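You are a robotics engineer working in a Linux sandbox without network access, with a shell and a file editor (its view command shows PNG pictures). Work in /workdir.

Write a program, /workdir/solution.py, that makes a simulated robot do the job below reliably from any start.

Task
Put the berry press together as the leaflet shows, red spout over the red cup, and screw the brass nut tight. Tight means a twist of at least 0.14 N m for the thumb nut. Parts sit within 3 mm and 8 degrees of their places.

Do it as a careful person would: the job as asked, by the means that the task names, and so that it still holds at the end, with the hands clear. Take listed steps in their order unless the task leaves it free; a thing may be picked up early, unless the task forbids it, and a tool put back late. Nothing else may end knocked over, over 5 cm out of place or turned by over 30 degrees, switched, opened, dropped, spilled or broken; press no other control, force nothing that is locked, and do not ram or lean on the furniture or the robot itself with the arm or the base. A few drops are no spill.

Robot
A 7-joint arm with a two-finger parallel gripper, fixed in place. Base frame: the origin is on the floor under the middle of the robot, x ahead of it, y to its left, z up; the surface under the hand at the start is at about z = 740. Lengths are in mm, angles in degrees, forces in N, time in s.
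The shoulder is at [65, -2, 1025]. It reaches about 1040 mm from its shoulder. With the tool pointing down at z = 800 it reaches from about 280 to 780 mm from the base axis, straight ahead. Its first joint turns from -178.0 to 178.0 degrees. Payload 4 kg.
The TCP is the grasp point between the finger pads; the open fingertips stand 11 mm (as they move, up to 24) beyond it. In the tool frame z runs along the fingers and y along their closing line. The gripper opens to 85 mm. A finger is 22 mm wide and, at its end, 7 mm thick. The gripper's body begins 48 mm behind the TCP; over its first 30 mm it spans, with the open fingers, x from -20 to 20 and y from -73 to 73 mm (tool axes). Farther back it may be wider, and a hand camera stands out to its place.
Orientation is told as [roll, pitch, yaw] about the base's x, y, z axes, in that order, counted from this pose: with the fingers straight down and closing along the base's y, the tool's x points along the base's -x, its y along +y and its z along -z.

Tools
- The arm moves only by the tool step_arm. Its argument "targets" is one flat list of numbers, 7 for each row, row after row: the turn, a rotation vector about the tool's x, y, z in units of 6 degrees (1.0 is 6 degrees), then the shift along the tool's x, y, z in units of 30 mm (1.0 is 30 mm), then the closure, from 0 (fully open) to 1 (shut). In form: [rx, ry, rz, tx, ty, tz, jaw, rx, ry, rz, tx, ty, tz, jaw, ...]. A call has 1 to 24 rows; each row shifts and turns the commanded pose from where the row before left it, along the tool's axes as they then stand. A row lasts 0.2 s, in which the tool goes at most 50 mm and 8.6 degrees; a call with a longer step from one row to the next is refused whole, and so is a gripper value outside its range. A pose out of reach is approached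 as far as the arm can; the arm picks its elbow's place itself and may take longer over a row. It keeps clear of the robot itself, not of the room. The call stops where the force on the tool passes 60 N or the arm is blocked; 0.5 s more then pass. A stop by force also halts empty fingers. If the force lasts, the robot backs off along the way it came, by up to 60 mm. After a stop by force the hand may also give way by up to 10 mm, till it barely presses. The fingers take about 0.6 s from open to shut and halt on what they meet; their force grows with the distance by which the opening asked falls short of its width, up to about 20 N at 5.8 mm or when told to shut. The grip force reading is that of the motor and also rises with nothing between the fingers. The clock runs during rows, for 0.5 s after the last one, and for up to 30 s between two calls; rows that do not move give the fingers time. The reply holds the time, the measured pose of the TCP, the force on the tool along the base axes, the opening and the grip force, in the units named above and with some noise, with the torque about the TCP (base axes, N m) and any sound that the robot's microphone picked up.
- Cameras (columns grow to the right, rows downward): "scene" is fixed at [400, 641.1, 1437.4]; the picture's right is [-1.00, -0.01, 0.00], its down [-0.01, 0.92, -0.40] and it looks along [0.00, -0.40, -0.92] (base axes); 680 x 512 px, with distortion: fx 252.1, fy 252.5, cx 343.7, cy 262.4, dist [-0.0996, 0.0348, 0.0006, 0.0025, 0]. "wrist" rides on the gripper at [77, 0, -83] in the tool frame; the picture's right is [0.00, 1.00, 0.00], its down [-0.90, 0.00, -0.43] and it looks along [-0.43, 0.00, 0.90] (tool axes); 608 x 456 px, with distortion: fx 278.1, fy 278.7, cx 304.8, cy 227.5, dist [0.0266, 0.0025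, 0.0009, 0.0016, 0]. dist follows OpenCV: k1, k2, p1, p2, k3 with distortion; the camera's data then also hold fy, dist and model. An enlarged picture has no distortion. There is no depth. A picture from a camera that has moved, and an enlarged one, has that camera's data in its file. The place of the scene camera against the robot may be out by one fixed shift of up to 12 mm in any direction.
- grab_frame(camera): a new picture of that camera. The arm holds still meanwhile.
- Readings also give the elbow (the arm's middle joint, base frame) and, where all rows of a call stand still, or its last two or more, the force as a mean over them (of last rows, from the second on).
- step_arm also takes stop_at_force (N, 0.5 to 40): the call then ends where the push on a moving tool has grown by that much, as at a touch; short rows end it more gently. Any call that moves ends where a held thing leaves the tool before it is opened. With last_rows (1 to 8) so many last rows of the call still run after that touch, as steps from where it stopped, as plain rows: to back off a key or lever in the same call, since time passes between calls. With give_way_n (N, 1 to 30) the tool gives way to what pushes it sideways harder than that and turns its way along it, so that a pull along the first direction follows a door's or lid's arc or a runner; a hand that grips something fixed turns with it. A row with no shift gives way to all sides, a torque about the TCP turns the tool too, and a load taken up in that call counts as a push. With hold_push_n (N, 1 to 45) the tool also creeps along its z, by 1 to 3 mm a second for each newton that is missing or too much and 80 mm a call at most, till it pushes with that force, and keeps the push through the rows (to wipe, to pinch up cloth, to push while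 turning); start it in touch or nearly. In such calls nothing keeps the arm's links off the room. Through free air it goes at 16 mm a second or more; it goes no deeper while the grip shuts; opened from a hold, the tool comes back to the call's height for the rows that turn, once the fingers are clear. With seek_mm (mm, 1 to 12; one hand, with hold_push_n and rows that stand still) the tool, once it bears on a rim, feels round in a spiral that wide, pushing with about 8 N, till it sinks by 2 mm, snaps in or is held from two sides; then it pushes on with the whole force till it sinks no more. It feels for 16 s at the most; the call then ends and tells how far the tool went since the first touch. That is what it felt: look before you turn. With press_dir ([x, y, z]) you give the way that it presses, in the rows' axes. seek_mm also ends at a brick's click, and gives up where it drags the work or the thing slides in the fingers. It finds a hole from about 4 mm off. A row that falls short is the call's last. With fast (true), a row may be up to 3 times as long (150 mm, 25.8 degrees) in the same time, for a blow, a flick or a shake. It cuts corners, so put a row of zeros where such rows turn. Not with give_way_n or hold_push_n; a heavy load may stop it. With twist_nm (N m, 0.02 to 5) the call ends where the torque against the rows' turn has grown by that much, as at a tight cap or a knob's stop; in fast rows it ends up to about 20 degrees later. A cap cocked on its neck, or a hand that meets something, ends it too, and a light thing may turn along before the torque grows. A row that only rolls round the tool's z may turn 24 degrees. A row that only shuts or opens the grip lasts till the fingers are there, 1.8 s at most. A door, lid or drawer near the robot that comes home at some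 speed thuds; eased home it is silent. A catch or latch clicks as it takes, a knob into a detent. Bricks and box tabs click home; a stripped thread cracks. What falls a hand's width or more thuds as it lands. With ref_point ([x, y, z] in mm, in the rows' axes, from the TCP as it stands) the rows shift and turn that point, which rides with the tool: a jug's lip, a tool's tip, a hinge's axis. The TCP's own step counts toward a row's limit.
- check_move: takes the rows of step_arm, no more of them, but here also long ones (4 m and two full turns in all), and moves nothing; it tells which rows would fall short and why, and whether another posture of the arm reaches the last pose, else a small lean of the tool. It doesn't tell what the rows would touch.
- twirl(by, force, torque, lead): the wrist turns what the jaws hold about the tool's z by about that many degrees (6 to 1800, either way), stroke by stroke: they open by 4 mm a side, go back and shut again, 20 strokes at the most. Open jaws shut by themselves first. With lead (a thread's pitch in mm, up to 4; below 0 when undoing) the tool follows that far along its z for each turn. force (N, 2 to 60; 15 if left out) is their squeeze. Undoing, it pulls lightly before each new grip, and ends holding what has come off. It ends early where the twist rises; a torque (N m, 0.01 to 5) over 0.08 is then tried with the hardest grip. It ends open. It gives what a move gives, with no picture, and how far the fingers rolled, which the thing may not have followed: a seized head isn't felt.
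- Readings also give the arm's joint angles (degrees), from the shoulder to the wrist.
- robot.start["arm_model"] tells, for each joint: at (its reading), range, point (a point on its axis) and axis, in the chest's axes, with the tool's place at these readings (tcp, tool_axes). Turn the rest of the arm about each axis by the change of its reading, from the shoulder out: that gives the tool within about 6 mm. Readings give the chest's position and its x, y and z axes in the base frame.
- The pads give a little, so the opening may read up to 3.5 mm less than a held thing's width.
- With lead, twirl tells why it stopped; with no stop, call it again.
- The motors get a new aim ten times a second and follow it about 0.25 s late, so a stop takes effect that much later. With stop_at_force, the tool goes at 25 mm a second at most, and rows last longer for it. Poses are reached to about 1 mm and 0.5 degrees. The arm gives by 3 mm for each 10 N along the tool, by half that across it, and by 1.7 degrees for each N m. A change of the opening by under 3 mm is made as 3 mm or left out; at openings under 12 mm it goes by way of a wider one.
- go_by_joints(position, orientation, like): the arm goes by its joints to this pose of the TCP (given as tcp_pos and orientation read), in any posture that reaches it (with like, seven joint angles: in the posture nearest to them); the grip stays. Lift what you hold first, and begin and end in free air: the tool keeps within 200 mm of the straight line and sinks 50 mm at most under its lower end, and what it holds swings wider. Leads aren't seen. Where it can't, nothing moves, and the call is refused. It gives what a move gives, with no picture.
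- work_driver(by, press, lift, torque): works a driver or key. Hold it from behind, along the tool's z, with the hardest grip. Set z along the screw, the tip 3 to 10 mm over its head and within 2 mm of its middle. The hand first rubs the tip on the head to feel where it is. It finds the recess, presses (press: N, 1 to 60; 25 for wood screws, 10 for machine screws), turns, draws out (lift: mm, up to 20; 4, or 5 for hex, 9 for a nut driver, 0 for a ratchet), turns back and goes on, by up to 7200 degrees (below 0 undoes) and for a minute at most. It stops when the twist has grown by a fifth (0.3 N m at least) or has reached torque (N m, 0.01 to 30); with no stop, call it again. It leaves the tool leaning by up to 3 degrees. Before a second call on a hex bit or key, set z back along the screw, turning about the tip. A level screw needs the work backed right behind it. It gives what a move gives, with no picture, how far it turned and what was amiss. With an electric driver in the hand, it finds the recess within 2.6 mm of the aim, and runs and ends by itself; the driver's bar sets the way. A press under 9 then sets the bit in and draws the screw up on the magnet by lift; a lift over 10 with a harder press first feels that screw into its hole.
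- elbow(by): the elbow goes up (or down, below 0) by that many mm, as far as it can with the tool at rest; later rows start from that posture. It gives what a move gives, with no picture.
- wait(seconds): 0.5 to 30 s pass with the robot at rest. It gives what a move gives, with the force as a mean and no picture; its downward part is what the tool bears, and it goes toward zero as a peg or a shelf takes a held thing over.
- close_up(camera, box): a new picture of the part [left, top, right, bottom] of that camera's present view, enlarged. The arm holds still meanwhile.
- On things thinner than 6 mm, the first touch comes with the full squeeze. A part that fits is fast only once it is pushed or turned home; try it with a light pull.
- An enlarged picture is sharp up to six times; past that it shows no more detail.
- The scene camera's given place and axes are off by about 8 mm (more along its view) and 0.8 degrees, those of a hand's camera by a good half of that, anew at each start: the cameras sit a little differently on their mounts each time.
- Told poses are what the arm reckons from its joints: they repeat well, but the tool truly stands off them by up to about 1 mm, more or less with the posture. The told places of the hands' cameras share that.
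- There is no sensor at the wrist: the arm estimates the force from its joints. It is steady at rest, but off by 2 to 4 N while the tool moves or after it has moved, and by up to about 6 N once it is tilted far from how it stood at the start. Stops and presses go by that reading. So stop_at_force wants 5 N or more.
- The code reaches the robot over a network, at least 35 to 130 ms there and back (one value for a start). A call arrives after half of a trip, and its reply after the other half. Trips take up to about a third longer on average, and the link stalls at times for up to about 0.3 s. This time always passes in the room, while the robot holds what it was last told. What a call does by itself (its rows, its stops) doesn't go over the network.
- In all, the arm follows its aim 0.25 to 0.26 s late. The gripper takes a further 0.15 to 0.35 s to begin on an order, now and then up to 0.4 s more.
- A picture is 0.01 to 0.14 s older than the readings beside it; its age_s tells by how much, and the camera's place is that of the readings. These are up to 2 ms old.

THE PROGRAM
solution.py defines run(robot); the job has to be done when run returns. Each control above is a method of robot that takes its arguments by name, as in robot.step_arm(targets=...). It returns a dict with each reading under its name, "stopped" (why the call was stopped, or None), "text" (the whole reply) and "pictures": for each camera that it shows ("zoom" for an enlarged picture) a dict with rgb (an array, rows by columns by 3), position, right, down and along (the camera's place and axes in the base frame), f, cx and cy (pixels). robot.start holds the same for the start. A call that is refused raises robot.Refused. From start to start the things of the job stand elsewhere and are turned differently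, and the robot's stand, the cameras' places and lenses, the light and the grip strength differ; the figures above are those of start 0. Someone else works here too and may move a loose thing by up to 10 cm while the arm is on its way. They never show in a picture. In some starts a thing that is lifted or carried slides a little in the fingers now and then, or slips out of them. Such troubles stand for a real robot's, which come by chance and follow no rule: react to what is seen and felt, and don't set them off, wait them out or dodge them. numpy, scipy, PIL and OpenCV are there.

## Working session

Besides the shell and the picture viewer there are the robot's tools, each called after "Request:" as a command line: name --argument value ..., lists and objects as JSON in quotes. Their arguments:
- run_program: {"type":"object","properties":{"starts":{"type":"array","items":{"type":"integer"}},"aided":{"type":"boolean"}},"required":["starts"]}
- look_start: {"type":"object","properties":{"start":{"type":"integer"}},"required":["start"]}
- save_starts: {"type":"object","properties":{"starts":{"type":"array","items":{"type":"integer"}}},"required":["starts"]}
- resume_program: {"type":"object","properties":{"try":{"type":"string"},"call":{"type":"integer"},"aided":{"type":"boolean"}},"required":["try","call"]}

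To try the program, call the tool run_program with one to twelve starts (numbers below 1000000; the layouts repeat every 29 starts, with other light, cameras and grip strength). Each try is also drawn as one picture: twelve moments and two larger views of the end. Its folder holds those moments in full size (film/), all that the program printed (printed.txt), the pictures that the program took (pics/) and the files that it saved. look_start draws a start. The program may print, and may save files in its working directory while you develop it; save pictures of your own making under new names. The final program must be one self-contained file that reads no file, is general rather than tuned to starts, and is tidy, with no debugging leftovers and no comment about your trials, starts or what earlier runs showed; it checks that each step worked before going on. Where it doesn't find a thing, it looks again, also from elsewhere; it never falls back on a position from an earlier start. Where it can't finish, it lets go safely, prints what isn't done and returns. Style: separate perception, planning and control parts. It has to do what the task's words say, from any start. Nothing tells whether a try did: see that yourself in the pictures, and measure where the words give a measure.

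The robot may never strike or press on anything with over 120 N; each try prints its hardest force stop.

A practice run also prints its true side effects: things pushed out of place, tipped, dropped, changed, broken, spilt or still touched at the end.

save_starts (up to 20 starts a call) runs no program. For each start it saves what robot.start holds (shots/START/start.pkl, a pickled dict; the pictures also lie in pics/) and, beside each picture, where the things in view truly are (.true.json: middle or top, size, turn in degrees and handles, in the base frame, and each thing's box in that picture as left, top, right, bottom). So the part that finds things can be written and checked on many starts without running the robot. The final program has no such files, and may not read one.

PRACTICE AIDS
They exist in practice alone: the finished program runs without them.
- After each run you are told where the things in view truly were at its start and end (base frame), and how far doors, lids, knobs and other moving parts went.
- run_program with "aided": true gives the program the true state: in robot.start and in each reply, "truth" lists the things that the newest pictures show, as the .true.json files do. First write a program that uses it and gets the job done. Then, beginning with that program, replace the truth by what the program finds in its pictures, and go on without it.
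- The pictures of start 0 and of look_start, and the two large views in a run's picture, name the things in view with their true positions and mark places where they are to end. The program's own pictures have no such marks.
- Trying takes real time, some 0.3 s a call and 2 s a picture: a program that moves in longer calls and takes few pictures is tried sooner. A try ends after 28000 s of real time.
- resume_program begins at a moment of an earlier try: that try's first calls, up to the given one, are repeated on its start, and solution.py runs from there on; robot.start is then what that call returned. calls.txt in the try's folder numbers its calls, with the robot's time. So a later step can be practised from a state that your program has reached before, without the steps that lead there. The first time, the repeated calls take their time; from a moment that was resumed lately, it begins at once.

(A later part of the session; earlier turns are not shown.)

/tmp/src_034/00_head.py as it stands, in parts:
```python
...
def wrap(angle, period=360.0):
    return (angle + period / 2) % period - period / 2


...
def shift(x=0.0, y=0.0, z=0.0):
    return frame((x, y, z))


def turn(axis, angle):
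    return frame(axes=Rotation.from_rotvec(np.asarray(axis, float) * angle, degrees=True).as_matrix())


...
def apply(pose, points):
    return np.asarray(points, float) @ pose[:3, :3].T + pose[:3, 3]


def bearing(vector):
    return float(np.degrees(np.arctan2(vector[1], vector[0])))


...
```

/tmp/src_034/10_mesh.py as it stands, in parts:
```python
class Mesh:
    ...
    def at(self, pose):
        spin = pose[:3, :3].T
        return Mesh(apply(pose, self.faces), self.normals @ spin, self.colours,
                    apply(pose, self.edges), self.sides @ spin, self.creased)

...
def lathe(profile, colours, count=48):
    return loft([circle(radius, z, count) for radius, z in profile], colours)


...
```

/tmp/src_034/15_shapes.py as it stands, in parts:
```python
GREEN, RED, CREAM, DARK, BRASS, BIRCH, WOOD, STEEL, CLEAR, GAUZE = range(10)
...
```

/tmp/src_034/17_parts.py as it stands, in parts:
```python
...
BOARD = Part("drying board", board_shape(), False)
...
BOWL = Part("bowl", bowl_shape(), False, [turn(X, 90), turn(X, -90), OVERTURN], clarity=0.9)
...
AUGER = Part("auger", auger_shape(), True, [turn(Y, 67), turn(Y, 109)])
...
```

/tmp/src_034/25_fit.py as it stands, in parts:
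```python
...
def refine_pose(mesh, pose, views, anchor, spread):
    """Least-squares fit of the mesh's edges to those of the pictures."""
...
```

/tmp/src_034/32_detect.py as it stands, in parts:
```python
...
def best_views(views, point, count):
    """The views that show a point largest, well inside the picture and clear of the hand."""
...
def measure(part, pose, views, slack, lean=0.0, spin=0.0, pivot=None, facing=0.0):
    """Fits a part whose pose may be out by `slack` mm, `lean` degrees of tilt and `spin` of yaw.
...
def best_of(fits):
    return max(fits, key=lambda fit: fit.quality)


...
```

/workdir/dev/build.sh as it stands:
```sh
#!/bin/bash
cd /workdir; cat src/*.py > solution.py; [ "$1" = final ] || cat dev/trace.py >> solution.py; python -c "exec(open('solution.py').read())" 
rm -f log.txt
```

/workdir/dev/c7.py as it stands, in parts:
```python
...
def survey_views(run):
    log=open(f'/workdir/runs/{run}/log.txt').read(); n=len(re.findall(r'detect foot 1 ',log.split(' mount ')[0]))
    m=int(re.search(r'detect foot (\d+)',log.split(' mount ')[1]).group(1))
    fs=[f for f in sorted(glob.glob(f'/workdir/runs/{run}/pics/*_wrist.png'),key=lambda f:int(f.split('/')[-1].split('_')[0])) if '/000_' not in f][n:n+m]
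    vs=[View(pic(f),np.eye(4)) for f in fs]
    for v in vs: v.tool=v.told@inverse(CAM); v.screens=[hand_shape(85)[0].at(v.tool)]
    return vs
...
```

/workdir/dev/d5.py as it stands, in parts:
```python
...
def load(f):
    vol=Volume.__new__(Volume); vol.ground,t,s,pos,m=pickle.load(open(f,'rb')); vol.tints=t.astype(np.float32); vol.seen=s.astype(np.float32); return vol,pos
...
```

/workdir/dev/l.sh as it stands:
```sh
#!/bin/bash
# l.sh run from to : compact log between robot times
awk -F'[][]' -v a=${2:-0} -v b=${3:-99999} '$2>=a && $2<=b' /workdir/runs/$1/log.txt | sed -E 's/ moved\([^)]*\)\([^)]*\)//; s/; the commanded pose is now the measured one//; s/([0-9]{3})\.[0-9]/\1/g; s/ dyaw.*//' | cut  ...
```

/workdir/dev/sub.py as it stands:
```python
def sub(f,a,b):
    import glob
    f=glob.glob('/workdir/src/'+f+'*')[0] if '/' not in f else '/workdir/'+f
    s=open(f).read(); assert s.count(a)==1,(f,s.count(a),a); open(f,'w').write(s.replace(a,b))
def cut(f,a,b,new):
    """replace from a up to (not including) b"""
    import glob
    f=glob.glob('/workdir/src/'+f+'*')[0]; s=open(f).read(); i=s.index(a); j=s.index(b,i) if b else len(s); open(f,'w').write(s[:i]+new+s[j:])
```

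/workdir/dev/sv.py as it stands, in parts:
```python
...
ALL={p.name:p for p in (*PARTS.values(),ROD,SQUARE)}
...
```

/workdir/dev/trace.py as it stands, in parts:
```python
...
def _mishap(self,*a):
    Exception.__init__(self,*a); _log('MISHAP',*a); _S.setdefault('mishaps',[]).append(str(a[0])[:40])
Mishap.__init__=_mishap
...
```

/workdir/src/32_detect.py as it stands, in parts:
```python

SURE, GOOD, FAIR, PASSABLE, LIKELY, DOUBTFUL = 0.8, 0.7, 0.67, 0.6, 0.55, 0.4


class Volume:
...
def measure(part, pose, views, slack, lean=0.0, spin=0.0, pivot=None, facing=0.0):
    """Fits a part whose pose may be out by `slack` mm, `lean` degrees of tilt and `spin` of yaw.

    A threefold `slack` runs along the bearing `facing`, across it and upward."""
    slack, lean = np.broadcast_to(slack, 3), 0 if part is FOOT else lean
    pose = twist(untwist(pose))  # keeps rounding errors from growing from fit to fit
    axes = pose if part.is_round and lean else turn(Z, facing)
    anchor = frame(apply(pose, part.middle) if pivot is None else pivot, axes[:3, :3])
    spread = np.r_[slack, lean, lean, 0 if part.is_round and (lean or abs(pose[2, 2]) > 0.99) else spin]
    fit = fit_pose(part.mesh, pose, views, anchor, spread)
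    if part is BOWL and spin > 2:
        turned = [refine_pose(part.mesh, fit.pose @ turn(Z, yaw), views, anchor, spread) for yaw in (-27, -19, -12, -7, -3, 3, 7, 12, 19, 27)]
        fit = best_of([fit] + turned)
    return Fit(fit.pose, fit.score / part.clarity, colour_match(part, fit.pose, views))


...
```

Request:
run_program --starts '[109,118,119,120,121,122,123,124]' --aided true

```text
start 109: the program ran to its end; ended at 1026 s after 485 calls; force stops 0; side effects: none; picture: runs/034_start109/film.png
truly, at the start (base frame, mm): berry press foot middle [487.0, 560.0, 854.0], turned -42.0 degrees; pulp cup middle [339.0, 331.0, 769.0], turned -38.0 degrees; juice cup middle [375.0, 414.0, 769.0], turned -157.0 degrees; press bowl middle [305.0, 703.0, 773.0], turned -109.0 degrees; cone sieve middle [141.0, 614.0, 774.0], turned 49.0 degrees; auger middle [475.0, 339.0, 806.0], turned -111.0 degrees; hopper middle [641.0, 411.0, 755.0], turned -51.0 degrees; berry press crank middle [263.0, 502.0, 762.0], turned -87.0 degrees; thumb nut middle [442.0, 235.0, 749.0], turned 86.0 degrees; egg box lid middle [700.0, -35.0, 814.0], turned to -0.0 degrees (shut 0.0, open 150.0); egg box middle [700.0, -36.0, 773.0], turned 145.0 degrees; drying board middle [456.0, 332.0, 763.0], turned -52.0 degrees
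truly, at the end (base frame, mm): berry press foot middle [488.0, 560.0, 854.0], turned -42.0 degrees; pulp cup middle [421.0, 621.0, 785.0], turned 10.0 degrees; juice cup middle [555.0, 500.0, 785.0], turned 177.0 degrees; press bowl middle [487.0, 561.0, 857.0], turned -42.0 degrees; cone sieve middle [488.0, 559.0, 874.0], turned -54.0 degrees; auger middle [488.0, 560.0, 898.0], turned -137.0 degrees; hopper middle [489.0, 560.0, 916.0], turned -18.0 degrees; berry press crank middle [457.0, 530.0, 957.0], turned -137.0 degrees; thumb nut middle [488.0, 560.0, 964.0], turned 30.0 degrees; drying board middle [456.0, 332.0, 763.0], turned -52.0 degrees; leaflet middle [642.0, 689.0, 873.0], turned -45.0 degrees
truly, parts that move: egg box lid turns from 0 (shut) to 150 (open) degrees: -0 at the start, -0 to -0 on the way, -0 at the end
The press is put together and its nut is tight.
None 174

start 118: the program ran to its end; ended at 998 s after 492 calls; force stops 0; side effects: none; picture: runs/034_start118/film.png
truly, at the start (base frame, mm): berry press foot middle [399.0, 472.0, 854.0], turned -47.0 degrees; pulp cup middle [306.0, 378.0, 769.0], turned -9.0 degrees; juice cup middle [405.0, 145.0, 769.0], turned -123.0 degrees; press bowl middle [216.0, 647.0, 773.0], turned 135.0 degrees; cone sieve middle [102.0, 519.0, 774.0], turned -33.0 degrees; auger middle [375.0, 291.0, 794.0], turned -170.0 degrees; hopper middle [573.0, 337.0, 755.0], turned -118.0 degrees; berry press crank middle [206.0, 365.0, 762.0], turned -36.0 degrees; thumb nut middle [624.0, 224.0, 749.0], turned 54.0 degrees; green hood middle [21.0, 714.0, 765.0], turned -45.0 degrees; orange feeding bottle middle [110.0, 795.0, 799.0], turned -45.0 degrees; orange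 screw ring middle [-46.0, 774.0, 750.0], turned -45.0 degrees
truly, at the end (base frame, mm): berry press foot middle [399.0, 472.0, 854.0], turned -47.0 degrees; pulp cup middle [338.0, 537.0, 785.0], turned 4.0 degrees; juice cup middle [460.0, 405.0, 785.0], turned -170.0 degrees; press bowl middle [397.0, 472.0, 857.0], turned -48.0 degrees; cone sieve middle [398.0, 471.0, 874.0], turned -110.0 degrees; auger middle [399.0, 472.0, 898.0], turned 158.0 degrees; hopper middle [399.0, 471.0, 916.0], turned -105.0 degrees; berry press crank middle [383.0, 431.0, 957.0], turned -112.0 degrees; thumb nut middle [399.0, 472.0, 964.0], turned 101.0 degrees; leaflet middle [549.0, 634.0, 873.0], turned -47.0 degrees; drying board middle [479.0, 192.0, 763.0], turned -45.0 degrees
truly, parts that move: egg box lid turns from 0 (shut) to 150 (open) degrees: -0 at the start, -0 to -0 on the way, -0 at the end
The press is put together and its nut is tight.
['the robot refused go_by_joints: it found', 'the robot refused go_by_joints: it found'] 170

start 119: the program ran to its end; ended at 1044 s after 511 calls; force stops 0; side effects: none; picture: runs/034_start119/film.png
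truly, at the start (base frame, mm): berry press foot middle [476.0, 496.0, 854.0], turned -51.0 degrees; pulp cup middle [133.0, 539.0, 769.0], turned 93.0 degrees; juice cup middle [470.0, 152.0, 769.0], turned -120.0 degrees; press bowl middle [219.0, 724.0, 773.0], turned 54.0 degrees; cone sieve middle [63.0, 633.0, 774.0], turned 44.0 degrees; auger middle [359.0, 258.0, 794.0], turned -124.0 degrees; hopper middle [655.0, 338.0, 755.0], turned 118.0 degrees; berry press crank middle [256.0, 436.0, 762.0], turned -112.0 degrees; thumb nut middle [569.0, 166.0, 754.0], turned -45.0 degrees; green hood middle [57.0, 750.0, 765.0], turned -45.0 degrees
truly, at the end (base frame, mm): berry press foot middle [476.0, 496.0, 854.0], turned -50.0 degrees; pulp cup middle [419.0, 565.0, 785.0], turned -18.0 degrees; juice cup middle [534.0, 426.0, 785.0], turned -126.0 degrees; press bowl middle [475.0, 496.0, 857.0], turned -50.0 degrees; cone sieve middle [476.0, 495.0, 874.0], turned -65.0 degrees; auger middle [476.0, 496.0, 898.0], turned 157.0 degrees; hopper middle [476.0, 495.0, 916.0], turned 157.0 degrees; berry press crank middle [460.0, 456.0, 957.0], turned -113.0 degrees; thumb nut middle [476.0, 496.0, 964.0], turned -16.0 degrees; leaflet middle [589.0, 675.0, 873.0], turned -44.0 degrees; drying board middle [515.0, 228.0, 763.0], turned -45.0 degrees
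truly, parts that move: egg box lid turns from 0 (shut) to 150 (open) degrees: -0 at the start, -0 to -0 on the way, -0 at the end
The press is put together and its nut is tight.
['it is no longer where it was'] 196

start 120: the program ran to its end; ended at 1038 s after 491 calls; force stops 0; side effects: none; picture: runs/034_start120/film.png
truly, at the start (base frame, mm): berry press foot middle [746.0, 202.0, 854.0], turned -85.0 degrees; pulp cup middle [538.0, 359.0, 769.0], turned 171.0 degrees; juice cup middle [575.0, 81.0, 769.0], turned 68.0 degrees; press bowl middle [744.0, 470.0, 773.0], turned -118.0 degrees; cone sieve middle [548.0, 473.0, 774.0], turned -107.0 degrees; auger middle [497.0, -34.0, 794.0], turned 140.0 degrees; hopper middle [745.0, -36.0, 755.0], turned -149.0 degrees; berry press crank middle [603.0, 181.0, 762.0], turned -28.0 degrees; thumb nut middle [534.0, -114.0, 753.0], turned -109.0 degrees; drying board middle [575.0, -53.0, 763.0], turned -90.0 degrees; egg box lid middle [471.0, -370.0, 814.0], turned to -0.0 degrees (shut 0.0, open 150.0); egg box middle [470.0, -370.0, 773.0], turned 100.0 degrees
truly, at the end (base frame, mm): berry press foot middle [747.0, 202.0, 854.0], turned -85.0 degrees; pulp cup middle [740.0, 292.0, 785.0], turned 145.0 degrees; juice cup middle [755.0, 112.0, 785.0], turned 43.0 degrees; press bowl middle [747.0, 203.0, 857.0], turned -85.0 degrees; cone sieve middle [747.0, 202.0, 874.0], turned 176.0 degrees; auger middle [746.0, 202.0, 898.0], turned 112.0 degrees; hopper middle [747.0, 202.0, 916.0], turned -129.0 degrees; berry press crank middle [786.0, 218.0, 957.0], turned 22.0 degrees; thumb nut middle [747.0, 202.0, 964.0], turned 53.0 degrees; leaflet middle [941.0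, 184.0, 873.0], turned -90.0 degrees
truly, parts that move: egg box lid turns from 0 (shut) to 150 (open) degrees: -0 at the start, -0 to -0 on the way, -0 at the end
The press is put together and its nut is tight.
None 172

start 121: the program ran to its end; ended at 1030 s after 510 calls; force stops 0; side effects: none; picture: runs/034_start121/film.png
truly, at the start (base frame, mm): berry press foot middle [341.0, 600.0, 854.0], turned -47.0 degrees; pulp cup middle [255.0, 504.0, 769.0], turned -27.0 degrees; juice cup middle [418.0, 239.0, 769.0], turned 107.0 degrees; press bowl middle [153.0, 774.0, 773.0], turned -22.0 degrees; cone sieve middle [124.0, 553.0, 774.0], turned -46.0 degrees; auger middle [209.0, 414.0, 794.0], turned -56.0 degrees; hopper middle [581.0, 452.0, 755.0], turned -54.0 degrees; berry press crank middle [324.0, 375.0, 762.0], turned -135.0 degrees; thumb nut middle [485.0, 366.0, 761.0], turned 84.0 degrees; egg box lid middle [594.0, 0.0, 814.0], turned to -0.0 degrees (shut 0.0, open 150.0); egg box middle [594.0, 0.0, 773.0], turned 145.0 degrees; drying board middle [473.0, 336.0, 763.0], turned -53.0 degrees
truly, at the end (base frame, mm): berry press foot middle [340.0, 600.0, 854.0], turned -47.0 degrees; pulp cup middle [279.0, 667.0, 785.0], turned -44.0 degrees; juice cup middle [401.0, 534.0, 785.0], turned 89.0 degrees; press bowl middle [340.0, 600.0, 857.0], turned -47.0 degrees; cone sieve middle [340.0, 599.0, 874.0], turned -155.0 degrees; auger middle [340.0, 600.0, 898.0], turned -14.0 degrees; hopper middle [340.0, 599.0, 916.0], turned -25.0 degrees; berry press crank middle [330.0, 558.0, 957.0], turned -104.0 degrees; thumb nut middle [340.0, 600.0, 964.0], turned 66.0 degrees; drying board middle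 [473.0, 336.0, 763.0], turned -53.0 degrees; leaflet middle [452.0, 788.0, 873.0], turned -50.0 degrees
truly, parts that move: egg box lid turns from 0 (shut) to 150 (open) degrees: -0 at the start, -0 to -0 on the way, -0 at the end
The press is put together and its nut is tight.
['the hand met something on its way'] 177

start 122: the program ran to its end; ended at 1114 s after 524 calls; force stops 0; side effects: none; picture: runs/034_start122/film.png
truly, at the start (base frame, mm): berry press foot middle [504.0, 438.0, 854.0], turned -56.0 degrees; pulp cup middle [388.0, 617.0, 769.0], turned 55.0 degrees; juice cup middle [431.0, 301.0, 769.0], turned 63.0 degrees; press bowl middle [293.0, 762.0, 773.0], turned -145.0 degrees; cone sieve middle [188.0, 560.0, 774.0], turned 61.0 degrees; auger middle [413.0, 245.0, 772.0], turned -132.0 degrees; hopper middle [666.0, 287.0, 755.0], turned 148.0 degrees; berry press crank middle [297.0, 407.0, 762.0], turned 44.0 degrees; thumb nut middle [530.0, 141.0, 752.0], turned 57.0 degrees; drying board middle [516.0, 206.0, 763.0], turned -75.0 degrees; egg box lid middle [700.0, -106.0, 814.0], turned to -0.0 degrees (shut 0.0, open 150.0); egg box middle [700.0, -106.0, 773.0], turned 145.0 degrees
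truly, at the end (base frame, mm): berry press foot middle [504.0, 438.0, 854.0], turned -56.0 degrees; pulp cup middle [455.0, 514.0, 785.0], turned -1.0 degrees; juice cup middle [555.0, 364.0, 785.0], turned 52.0 degrees; press bowl middle [503.0, 440.0, 857.0], turned -57.0 degrees; cone sieve middle [504.0, 438.0, 874.0], turned -42.0 degrees; auger middle [504.0, 439.0, 898.0], turned 99.0 degrees; hopper middle [504.0, 439.0, 916.0], turned -180.0 degrees; berry press crank middle [547.0, 445.0, 957.0], turned 9.0 degrees; thumb nut middle [504.0, 438.0, 964.0], turned 5.0 degrees; leaflet middle [661.0, 587.0, 873.0], turned -50.0 degrees; drying board middle [516.0, 206.0, 763.0], turned -75.0 degrees
truly, parts that move: egg box lid turns from 0 (shut) to 150 (open) degrees: -0 at the start, -0 to -0 on the way, -0 at the end
The press is put together and its nut is tight.
['the arm stopped short: the held thing le', 'the robot refused go_by_joints: it found'] 175

start 123: the program ran to its end; ended at 1220 s after 568 calls; force stops 0; side effects: none; picture: runs/034_start123/film.png
truly, at the start (base frame, mm): berry press foot middle [435.0, 513.0, 854.0], turned -45.0 degrees; pulp cup middle [163.0, 643.0, 769.0], turned -15.0 degrees; juice cup middle [359.0, 376.0, 769.0], turned 134.0 degrees; press bowl middle [260.0, 745.0, 773.0], turned 154.0 degrees; cone sieve middle [111.0, 503.0, 774.0], turned 102.0 degrees; auger middle [450.0, 168.0, 794.0], turned 146.0 degrees; hopper middle [586.0, 326.0, 755.0], turned -147.0 degrees; berry press crank middle [262.0, 475.0, 762.0], turned 173.0 degrees; thumb nut middle [609.0, 206.0, 749.0], turned -83.0 degrees; egg box lid middle [665.0, -70.0, 814.0], turned to -0.0 degrees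 (shut 0.0, open 150.0); drying board middle [499.0, 210.0, 763.0], turned -40.0 degrees; egg box middle [665.0, -71.0, 773.0], turned 145.0 degrees
truly, at the end (base frame, mm): berry press foot middle [435.0, 513.0, 854.0], turned -45.0 degrees; pulp cup middle [372.0, 576.0, 785.0], turned -91.0 degrees; juice cup middle [499.0, 449.0, 785.0], turned -46.0 degrees; press bowl middle [434.0, 513.0, 857.0], turned -45.0 degrees; cone sieve middle [435.0, 512.0, 874.0], turned -4.0 degrees; auger middle [435.0, 512.0, 898.0], turned -139.0 degrees; hopper middle [435.0, 512.0, 916.0], turned -117.0 degrees; berry press crank middle [468.0, 541.0, 957.0], turned 41.0 degrees; thumb nut middle [435.0, 513.0, 964.0], turned -28.0 degrees; leaflet middle [608.0, 618.0, 873.0], turned -46.0 degrees; drying board middle [499.0, 210.0, 763.0], turned -40.0 degrees
truly, parts that move: egg box lid turns from 0 (shut) to 150 (open) degrees: -0 at the start, -0 to -0 on the way, -0 at the end
The press is put together and its nut is tight.
['the arm stopped short: the held thing le', 'the robot refused go_by_joints: it found'] 206

start 124: the program ran to its end; ended at 983 s after 488 calls; force stops 0; side effects: none; picture: runs/034_start124/film.png
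truly, at the start (base frame, mm): berry press foot middle [489.0, 529.0, 854.0], turned -46.0 degrees; pulp cup middle [228.0, 595.0, 769.0], turned -37.0 degrees; juice cup middle [341.0, 389.0, 769.0], turned -130.0 degrees; press bowl middle [289.0, 704.0, 773.0], turned -28.0 degrees; cone sieve middle [294.0, 512.0, 774.0], turned 51.0 degrees; auger middle [595.0, 150.0, 763.0], turned 92.0 degrees; hopper middle [651.0, 344.0, 755.0], turned -3.0 degrees; berry press crank middle [430.0, 346.0, 762.0], turned 86.0 degrees; thumb nut middle [503.0, 157.0, 749.0], turned -177.0 degrees; drying board middle [529.0, 273.0, 763.0], turned -49.0 degrees; green hood middle [127.0, 750.0, 765.0], turned -45.0 degrees
truly, at the end (base frame, mm): berry press foot middle [488.0, 529.0, 854.0], turned -46.0 degrees; pulp cup middle [426.0, 593.0, 785.0], turned -68.0 degrees; juice cup middle [552.0, 464.0, 785.0], turned -161.0 degrees; press bowl middle [488.0, 530.0, 857.0], turned -46.0 degrees; cone sieve middle [489.0, 529.0, 874.0], turned 94.0 degrees; auger middle [488.0, 529.0, 898.0], turned 31.0 degrees; hopper middle [488.0, 528.0, 916.0], turned 11.0 degrees; berry press crank middle [525.0, 551.0, 957.0], turned 31.0 degrees; thumb nut middle [488.0, 529.0, 964.0], turned -103.0 degrees; drying board middle [529.0, 273.0, 763.0], turned -49.0 degrees; leaflet middle [630.0, 681.0, 873.0], turned -39.0 degrees
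truly, parts that move: egg box lid turns from 0 (shut) to 150 (open) degrees: -0 at the start, -0 to -0 on the way, -0 at the end
The press is put together and its nut is tight.
None 177
```

```bash
cd /workdir; for s in 121 122 123; do echo "== $s"; grep -B4 -A7 "MISHAP the \(hand\|arm\)" runs/034_start$s/log.txt | sed -E 's/ moved\([^)]*\)\([^)]*\)//; s/; the commanded pose is now the measured one//; s/ dyaw.*//' | cut -c1-200; done; grep -h REFUSED runs/03[34]*/log.txt | cut -c1-150
```

```text
== 121
[663] o68 approach nut s0.74 c0.95 at(485.5 364.8 751.6) tilt 3.1 err(0.4 -0.7 0.0) ttilt 0
[664] o69 approach nut s0.79 c0.96 at(485.2 365.5 751.6) tilt 3.1 err(0.1 -0.0 0.0) ttilt 0
[666]   follow False {'stop_at_force': 9} off(1.0 -2.5 26.3) 0.3deg at (487 362 808) F (0.9 -1.8 3.7) w 49.5 (37 47 -0 82 -5 50 71) stopped in row 2: the force on the tool changed by as much as was as
[667]   follow False {'stop_at_force': 9} off(1.4 -2.5 26.4) 0.3deg at (487 362 808) F (1.2 -1.4 3.5) w 49.1 (37 47 -1 82 -5 50 71) stopped in row 2: the force on the tool changed by as much as was as
[669] MISHAP the hand met something on its way
[682] o70 inspect nut s0.81 c0.95 at(486.2 364.6 751.5) tilt 2.3 err(1.0 -1.1 0.0) ttilt 0
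[682] PLAN nut c0.0 35/6>-7/8 d0 S0 play10 seat(341.1 600.0 962.0)
[694] o71 approach nut s0.77 c0.95 at(485.6 365.1 751.5) tilt 2.3 err(0.4 -0.5 0.0) ttilt 0
[696] o72 approach nut s0.84 c0.95 at(485.6 365.4 751.5) tilt 2.3 err(0.5 -0.2 0.0) ttilt 0
[699]   shut 30.0
[702] o73 watch nut s0.86 c0.95 at(486.0 365.7 802.4) tilt 2.2 err(-0.3 0.0 -0.1) ttilt 0
[709] o74 sight rod s0.91 c1.00 at(341.0 599.9 740.0) tilt 0.0 err(-0.0 -0.1 -0.3) ttilt 0
== 122
[225] o12 approach juice cup s0.99 c0.98 at(430.9 300.0 740.1) tilt 0.2 err(-0.2 -0.8 0.1) ttilt 0
[229]   shut 55.7
[231] o13 watch juice cup s0.94 c0.98 at(430.7 300.4 788.2) tilt 0.1 err(-0.3 -0.5 -0.8) ttilt 0
[233]    go_by_joints (25 29 -4 109 -27 36 84) -> (30 39 -1 88 -17 37 46) (133.7 25.7) 2.9 the held thing left the tool
[236] MISHAP the arm stopped short: the held thing left the tool
[237]   shut 0.0
[256] o14 inspect pulp cup s0.99 c0.83 at(455.0 512.7 755.2) tilt 0.2 err(0.1 -1.2 -0.8) ttilt 0
[281] o15 inspect juice cup s0.98 c0.96 at(544.7 356.2 759.0) tilt 11.0 err(0.4 -0.7 -1.5) ttilt 11
[281] PLAN juice cup c0.2 40/14>28/20 d0 S0 play10 seat(554.6 362.9 756.0)
[296] o16 approach juice cup s1.00 c0.98 at(544.0 356.4 759.0) tilt 11.0 err(-0.3 -0.5 -1.5) ttilt 11
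[298] o17 approach juice cup s1.00 c0.98 at(544.0 356.3 759.0) tilt 11.0 err(-0.4 -0.5 -1.5) ttilt 11
[302]   shut 54.3
== 123
[223] o12 approach juice cup s1.00 c0.99 at(359.1 375.7 740.0) tilt 0.1 err(0.1 -0.2 0.0) ttilt 0
[227]   shut 53.8
[230] o13 watch juice cup s0.93 c0.98 at(359.4 375.1 788.8) tilt 0.3 err(0.2 -0.7 -0.2) ttilt 0
[232]    go_by_joints (65 27 2 106 26 41 -82) -> (62 27 4 106 21 33 -59) (28.5 16.0) 2.6 the held thing left the tool
[234] MISHAP the arm stopped short: the held thing left the tool
[235]   shut 0.0
[253] o14 inspect pulp cup s0.97 c0.71 at(372.8 574.5 755.6) tilt 0.2 err(0.9 -1.4 -0.4) ttilt 0
[264] o15 inspect juice cup s0.13 c0.00 at(395.7 396.3 740.0) tilt 10.4 err(-88.2 48.4 2.5) ttilt 87
[300] detect juice cup 3 ['0.59(515 342)', '0.42(132 498)', '0.26(150 487)']
[322] o16 inspect juice cup s0.91 c1.00 at(457.2 357.2 764.6) tilt 86.8 err(0.5 -2.1 0.2) ttilt 87
[322] PLAN juice cup c5.1 -45/22>75/70 d4 S0 play10 seat(499.4 447.7 756.0)
[340] o17 approach juice cup s0.84 c0.96 at(456.8 357.7 764.7) tilt 86.8 err(0.0 -1.6 0.3) ttilt 87
[558]   REFUSED go_by_joints it found no way there; nothing moved (78 27 2 126 1 -13 -3) (73 26 0 82 42 60 -81)
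[372]   REFUSED go_by_joints it found no way there; nothing moved (52 33 -16 115 -72 26 121) (77 23 0 89 44 62 -89)
[671]   REFUSED go_by_joints it found no way there; nothing moved (52 16 -0 87 -0 97 4) (82 11 -27 100 36 82 -115)
[282]   REFUSED go_by_joints it found no way there; nothing moved (57 55 -5 63 -42 52 91) (80 21 0 91 44 60 -89)
[459]   REFUSED go_by_joints it found no way there; nothing moved (29 54 0 32 4 102 17) (40 10 -3 116 -91 10 100)
[8]   REFUSED go_by_joints it found no way there; nothing moved (86 3 -7 103 0 44 -0) (82 5 -30 102 4 44 -3)
[8]   REFUSED go_by_joints it found no way there; nothing moved (86 4 -7 102 1 44 -0) (82 5 -30 102 4 44 -3)
[375]   REFUSED go_by_joints it found no way there; nothing moved (45 33 -41 127 -36 -17 55) (78 26 0 82 42 62 -82)
[463]   REFUSED go_by_joints it found no way there; nothing moved (46 37 -19 108 -65 18 106) (68 25 0 84 43 60 -83)
[585]   REFUSED go_by_joints it found no way there; nothing moved (52 32 -13 115 -70 28 121) (77 28 0 79 42 60 -79)
```

```bash
cd /workdir && cat > dev/b3.py <<'EOF'
exec(open('/workdir/dev/c7.py').read())
PEG=lathe([(3, 12), (3, 47), (0, 47)], BIRCH, 12).at(shift(-22))
for run in sys.argv[1:]:
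    vs=survey_views(run); d=pickle.load(open(sorted(glob.glob(f'/workdir/runs/{run}/o*.pkl'))[0],'rb'))
    for v in vs: v.mount=d['mount']
    poses={ALL[n]:q for n,q in d['world'].items()}
    if BOARD not in poses: print(run,'no board'); continue
    T=json.load(open(f'/workdir/runs/{run}/truth.json')); 
    ts=[t for k in T.values() if isinstance(k,list) for t in k if isinstance(t,dict) and t.get('name')=='drying board']
    for v in vs: v.screens+= [p.mesh.at(q) for p,q in poses.items() if p is not BOARD]
    b=poses[BOARD]; near=best_views(vs,b[:3,3],4)
    tw=[b,b@turn(Z,180)]
    fs=[measure(BOARD,q,near,1,spin=1) for q in tw]
    pg=[refine_pose(PEG,q,best_views(vs,b[:3,3],6),q,np.array([.5,.5,.3,0,0,0])).score for q in tw]
    print(run,'dyaw',round(wrap(bearing(b[:3,0])-ts[0]['yaw'])) if ts else None,'whole',[round(f.score,2) for f in fs],'peg',np.round(pg,2),'auger on peg',[round(float(np.linalg.norm((apply(q,(-22,0,0))-poses[AUGER][:3,3])[:2]))) for q in tw],flush=True)
EOF
OMP_NUM_THREADS=1 python dev/b3.py $(cd runs; ls -d 034*) & OMP_NUM_THREADS=1 python dev/b3.py $(cd runs; ls -d 033* 032*); wait
```

```text
Traceback (most recent call last):
  File "/workdir/dev/b3.py", line 8, in <module>
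    T=json.load(open(f'/workdir/runs/{run}/truth.json'));
                ~~~~^^^^^^^^^^^^^^^^^^^^^^^^^^^^^^^^^^^
FileNotFoundError: [Errno 2] No such file or directory: '/workdir/runs/034_start109/truth.json'
Traceback (most recent call last):
  File "/workdir/dev/b3.py", line 8, in <module>
    T=json.load(open(f'/workdir/runs/{run}/truth.json'));
                ~~~~^^^^^^^^^^^^^^^^^^^^^^^^^^^^^^^^^^^
FileNotFoundError: [Errno 2] No such file or directory: '/workdir/runs/032_start100/truth.json'
```

```bash
cd /workdir && ls runs/034_start121 | grep -v "^[ow][0-9]"; python - <<'EOF'
import re
s=open('/workdir/dev/b3.py').read()
s=s.replace("""    T=json.load(open(f'/workdir/runs/{run}/truth.json')); 
    ts=[t for k in T.values() if isinstance(k,list) for t in k if isinstance(t,dict) and t.get('name')=='drying board']
""","")
s=s.replace("'dyaw',round(wrap(bearing(b[:3,0])-ts[0]['yaw'])) if ts else None","'yaw',round(bearing(b[:3,0]))")
open('/workdir/dev/b3.py','w').write(s)
EOF
OMP_NUM_THREADS=1 python dev/b3.py $(cd runs; ls -d 034* 032_start9*) & OMP_NUM_THREADS=1 python dev/b3.py $(cd runs; ls -d 033* 032_start1*); wait
```

```text
calls.txt
film
film.png
log.txt
pics
printed.txt
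solution.py
032_start100 yaw 160 whole [0.76, 0.78] peg [0.14 0.86] auger on peg [87, 64]
032_start92 yaw 127 whole [0.91, 0.94] peg [0.15 0.66] auger on peg [294, 259]
032_start101 yaw -63 whole [0.84, 0.81] peg [0.92 0.2 ] auger on peg [77, 100]
032_start96 no board
032_start99 yaw 142 whole [0.84, 0.87] peg [0.29 0.83] auger on peg [68, 78]
032_start102 yaw 140 whole [0.91, 0.94] peg [0. 0.] auger on peg [45, 1]
034_start109 yaw -52 whole [0.96, 0.96] peg [0. 0.] auger on peg [34, 25]
032_start103 yaw -51 whole [0.8, 0.77] peg [0.88 0.  ] auger on peg [46, 78]
034_start118 yaw 135 whole [0.85, 0.89] peg [0.21 0.87] auger on peg [166, 122]
032_start104 yaw 135 whole [0.91, 0.93] peg [0.22 0.81] auger on peg [81, 89]
034_start119 yaw 135 whole [0.92, 0.94] peg [0.2  0.82] auger on peg [178, 142]
033_start102 yaw 140 whole [0.91, 0.94] peg [0. 0.] auger on peg [45, 1]
034_start120 yaw 90 whole [0.93, 0.95] peg [0.25 0.87] auger on peg [88, 78]
033_start105 yaw 114 whole [0.88, 0.9] peg [0.23 0.82] auger on peg [61, 63]
034_start121 yaw 127 whole [0.9, 0.92] peg [0.21 0.78] auger on peg [294, 259]
033_start106 yaw 135 whole [0.84, 0.86] peg [0.14 0.84] auger on peg [89, 85]
034_start122 yaw 105 whole [0.92, 0.94] peg [0.19 0.84] auger on peg [89, 53]
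034_start123 yaw 139 whole [0.92, 0.94] peg [0.2  0.85] auger on peg [72, 66]
033_start107 yaw 135 whole [0.92, 0.95] peg [0.19 0.85] auger on peg [47, 68]
034_start124 yaw 130 whole [0.93, 0.94] peg [0.32 0.87] auger on peg [73, 113]
033_start108 yaw 121 whole [0.89, 0.91] peg [0.22 0.87] auger on peg [99, 124]
033_start109 no board
033_start116 yaw 138 whole [0.92, 0.94] peg [0. 0.] auger on peg [44, 1]
033_start117 yaw 160 whole [0.92, 0.94] peg [0.12 0.84] auger on peg [80, 69]
```

```bash
cd /workdir && python - <<'EOF'
exec(open('/workdir/dev/sub.py').read())
sub('32', """    if part is BOWL and spin > 2:
        turned = [refine_pose(part.mesh, fit.pose @ turn(Z, yaw), views, anchor, spread) for yaw in (-27, -19, -12, -7, -3, 3, 7, 12, 19, 27)]
        fit = best_of([fit] + turned)
""", """    if spin > 2:
        turned = [fit.pose @ turn(Z, yaw) for yaw in LOOK_ALIKE_YAWS.get(part, ())]
        fit = best_of([fit] + [refine_pose(part.mesh, other, views, anchor, spread) for other in turned])
""")
sub('32', """0.55, 0.4
""", """0.55, 0.4
LOOK_ALIKE_YAWS = {BOWL: (-27, -19, -12, -7, -3, 3, 7, 12, 19, 27), BOARD: (180,)}
""")
EOF
python - <<'EOF'
import glob,re,collections
C=collections.Counter(); ex={}
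for f in sorted(glob.glob('/workdir/runs/03[234]_start*/log.txt')):
    part=None;prev=''
    for l in open(f):
        m=re.search(r'PLAN (\w+)',l)
        if m: part=m[1]
        if 'follow False' in l and 'left the tool' not in l:
            o=re.search(r'off\(([^)]*)\)',l)[1].split(); z=float(o[2]); at=re.search(r'at \(([^)]*)\)',l)[1].split()
            k=(part,'stop' if 'stop_at' in l else 'free','z%d'%(round(z/4)*4), 'line' if "row's line" in l else '')
            C[k]+=1; ex.setdefault(k,[]).append(f.split('/')[-2][-7:].replace('tart','')+'@'+l.split(']')[0][1:])
for k,v in sorted(C.items()): print(k,v,ex[k][:4])
EOF
```

```text
('auger', 'stop', 'z24', '') 1 ['124@459']
('auger', 'stop', 'z4', '') 1 ['103@464']
('auger', 'stop', 'z56', '') 1 ['103@460']
('auger', 'stop', 'z88', '') 1 ['122@582']
('auger', 'stop', 'z92', '') 3 ['122@578', '122@579', '122@580']
('crank', 'free', 'z-12', '') 2 ['102@686', '102@690']
('crank', 'free', 'z-16', '') 1 ['102@689']
('crank', 'free', 'z-20', '') 1 ['102@688']
('crank', 'free', 'z-24', '') 1 ['102@688']
('crank', 'free', 'z-28', '') 2 ['102@683', '102@687']
('crank', 'free', 'z-4', '') 1 ['102@691']
('crank', 'free', 'z-8', '') 1 ['102@691']
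('crank', 'free', 'z0', '') 1 ['102@681']
('crank', 'stop', 'z4', '') 2 ['106@812', '106@881']
('crank', 'stop', 'z8', '') 2 ['105@801', '105@802']
('nut', 'stop', 'z28', '') 2 ['121@666', '121@667']
```

```bash
cd /workdir && W=175 dev/l.sh 034_start122 540 620 | grep -v shut; echo; W=175 dev/l.sh 033_start105 780 830| grep -v shut
```

```text
[544] o44 approach auger s0.67 c0.72 at(465 248 751) tilt 67.3 err(2.8 -2.6 0.8) ttilt 67
[546] o45 approach auger s0.64 c0.71 at(465 246 751) tilt 67.3 err(2.8 -2.6 0.1) ttilt 67
[552] o46 watch auger s0.85 c0.83 at(463 251 798) tilt 66.7 err(-0.2 1.4 -1.7) ttilt 67
[566] o47 sight rod s0.93 c0.94 at(504 437 739) tilt 0.0 err(0.8 -0.4 -0.3) ttilt 0
[566] o48 watch auger s0.83 c0.84 at(482 418 989) tilt 0.5 err(2.3 -0.8 -1.4) ttilt 0
[570] o49 watch auger s0.85 c0.82 at(505 437 972) tilt 1.5 err(4.0 0.1 -2.2) ttilt 1
[572]   follow True {'stop_at_force': 8.0} off(1.0 0.3 3.6) 0.7deg at (486 432 1048) F (-0.8 3.3 4.9) w 21.6 (65 26 -1 117 114 50 36)  []
[572] o50 watch auger s0.88 c0.81 at(506 438 963) tilt 0.9 err(3.6 -0.3 -1.9) ttilt 2
[573] o51 watch auger s0.83 c0.82 at(505 438 973) tilt 0.7 err(4.9 0.7 -2.0) ttilt 2
[575] o52 watch auger s0.85 c0.80 at(507 438 959) tilt 2.1 err(4.2 0.5 -2.3) ttilt 3
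[578]   follow False {'stop_at_force': 8.0} off(0.6 -0.0 93.9) 1.4deg at (486 431 1023) F (0.5 6.4 -1.7) w 21.3 (64 28 -2 118 116 50 33) stopped in row 4: the force on the too
[579]   follow False {'stop_at_force': 8.0} off(1.0 0.5 92.2) 1.4deg at (487 432 1021) F (-0.6 5.6 -1.2) w 21.3 (64 28 -2 118 115 50 33) stopped in row 2: the force on the too
[580]   follow False {'stop_at_force': 8.0} off(1.0 0.6 90.4) 1.4deg at (487 432 1020) F (0.8 5.3 -1.6) w 21.3 (64 29 -2 118 116 51 33) stopped in row 2: the force on the tool
[582]   follow False {'stop_at_force': 8.0} off(1.0 0.4 89.1) 1.2deg at (487 432 1018) F (0.8 4.6 -2.1) w 21.3 (64 29 -2 118 116 50 32) stopped in row 2: the force on the tool
[603] o53 inspect auger s0.91 c0.45 at(503 437 842) tilt 0.3 err(-0.1 -0.8 -1.6) ttilt 0

[781] o67 approach crank s0.92 c0.91 at(322 362 740) tilt 0.3 err(-0.1 0.1 0.8) ttilt 0
[783] o68 approach crank s0.85 c0.90 at(322 362 740) tilt 0.3 err(-0.0 0.1 0.8) ttilt 0
[789] o69 watch crank s0.89 c0.89 at(323 362 790) tilt 0.2 err(-0.7 -0.5 0.8) ttilt 0
[795] o70 sight auger's square s0.65 c1.00 at(461 477 844) tilt 0.0 err(-1.5 0.0 -0.0) ttilt 0
[795] o71 watch crank s0.89 c0.90 at(439 438 989) tilt 0.8 err(-0.5 -0.2 2.4) ttilt 0
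[799] o72 watch crank s0.91 c0.88 at(461 476 958) tilt 0.4 err(0.1 -0.9 1.8) ttilt 1
[801]   follow False {'stop_at_force': 8.0} off(0.2 0.0 9.4) 0.7deg at (461 477 981) F (0.3 -0.5 0.1) w 26.0 (49 48 -1 45 1 87 -30) stopped in row 2: the force on the tool cha
[802]   follow False {'stop_at_force': 8.0} off(0.3 0.5 8.7) 0.2deg at (461 477 980) F (0.3 -0.6 -1.2) w 26.0 (49 49 -2 44 1 88 -30) stopped in row 1: the force on the tool ch
[802] o73 watch crank s0.91 c0.87 at(461 477 952) tilt 0.3 err(-0.3 -0.8 2.4) ttilt 1
[803] o74 watch crank s0.92 c0.88 at(461 476 958) tilt 0.2 err(-0.4 -0.6 1.9) ttilt 1
[804] o75 watch crank s0.91 c0.89 at(462 476 945) tilt 0.5 err(0.3 -0.6 2.2) ttilt 1
[826] o76 inspect crank s0.92 c0.98 at(462 476 939) tilt 4.7 err(-0.9 -0.3 1.1) ttilt 4
```

```bash
cd /workdir && python - <<'EOF'
s=open('/workdir/dev/trace.py').read()
s=s.replace("""_S.setdefault('mishaps',[]).append(str(a[0])[:40])""","""'refused go_by' in a[0] or _S.setdefault('mishaps',[]).append(str(a[0])[:40])""")
open('/workdir/dev/trace.py','w').write(s)
EOF
dev/build.sh
```

```text
(no output)
```

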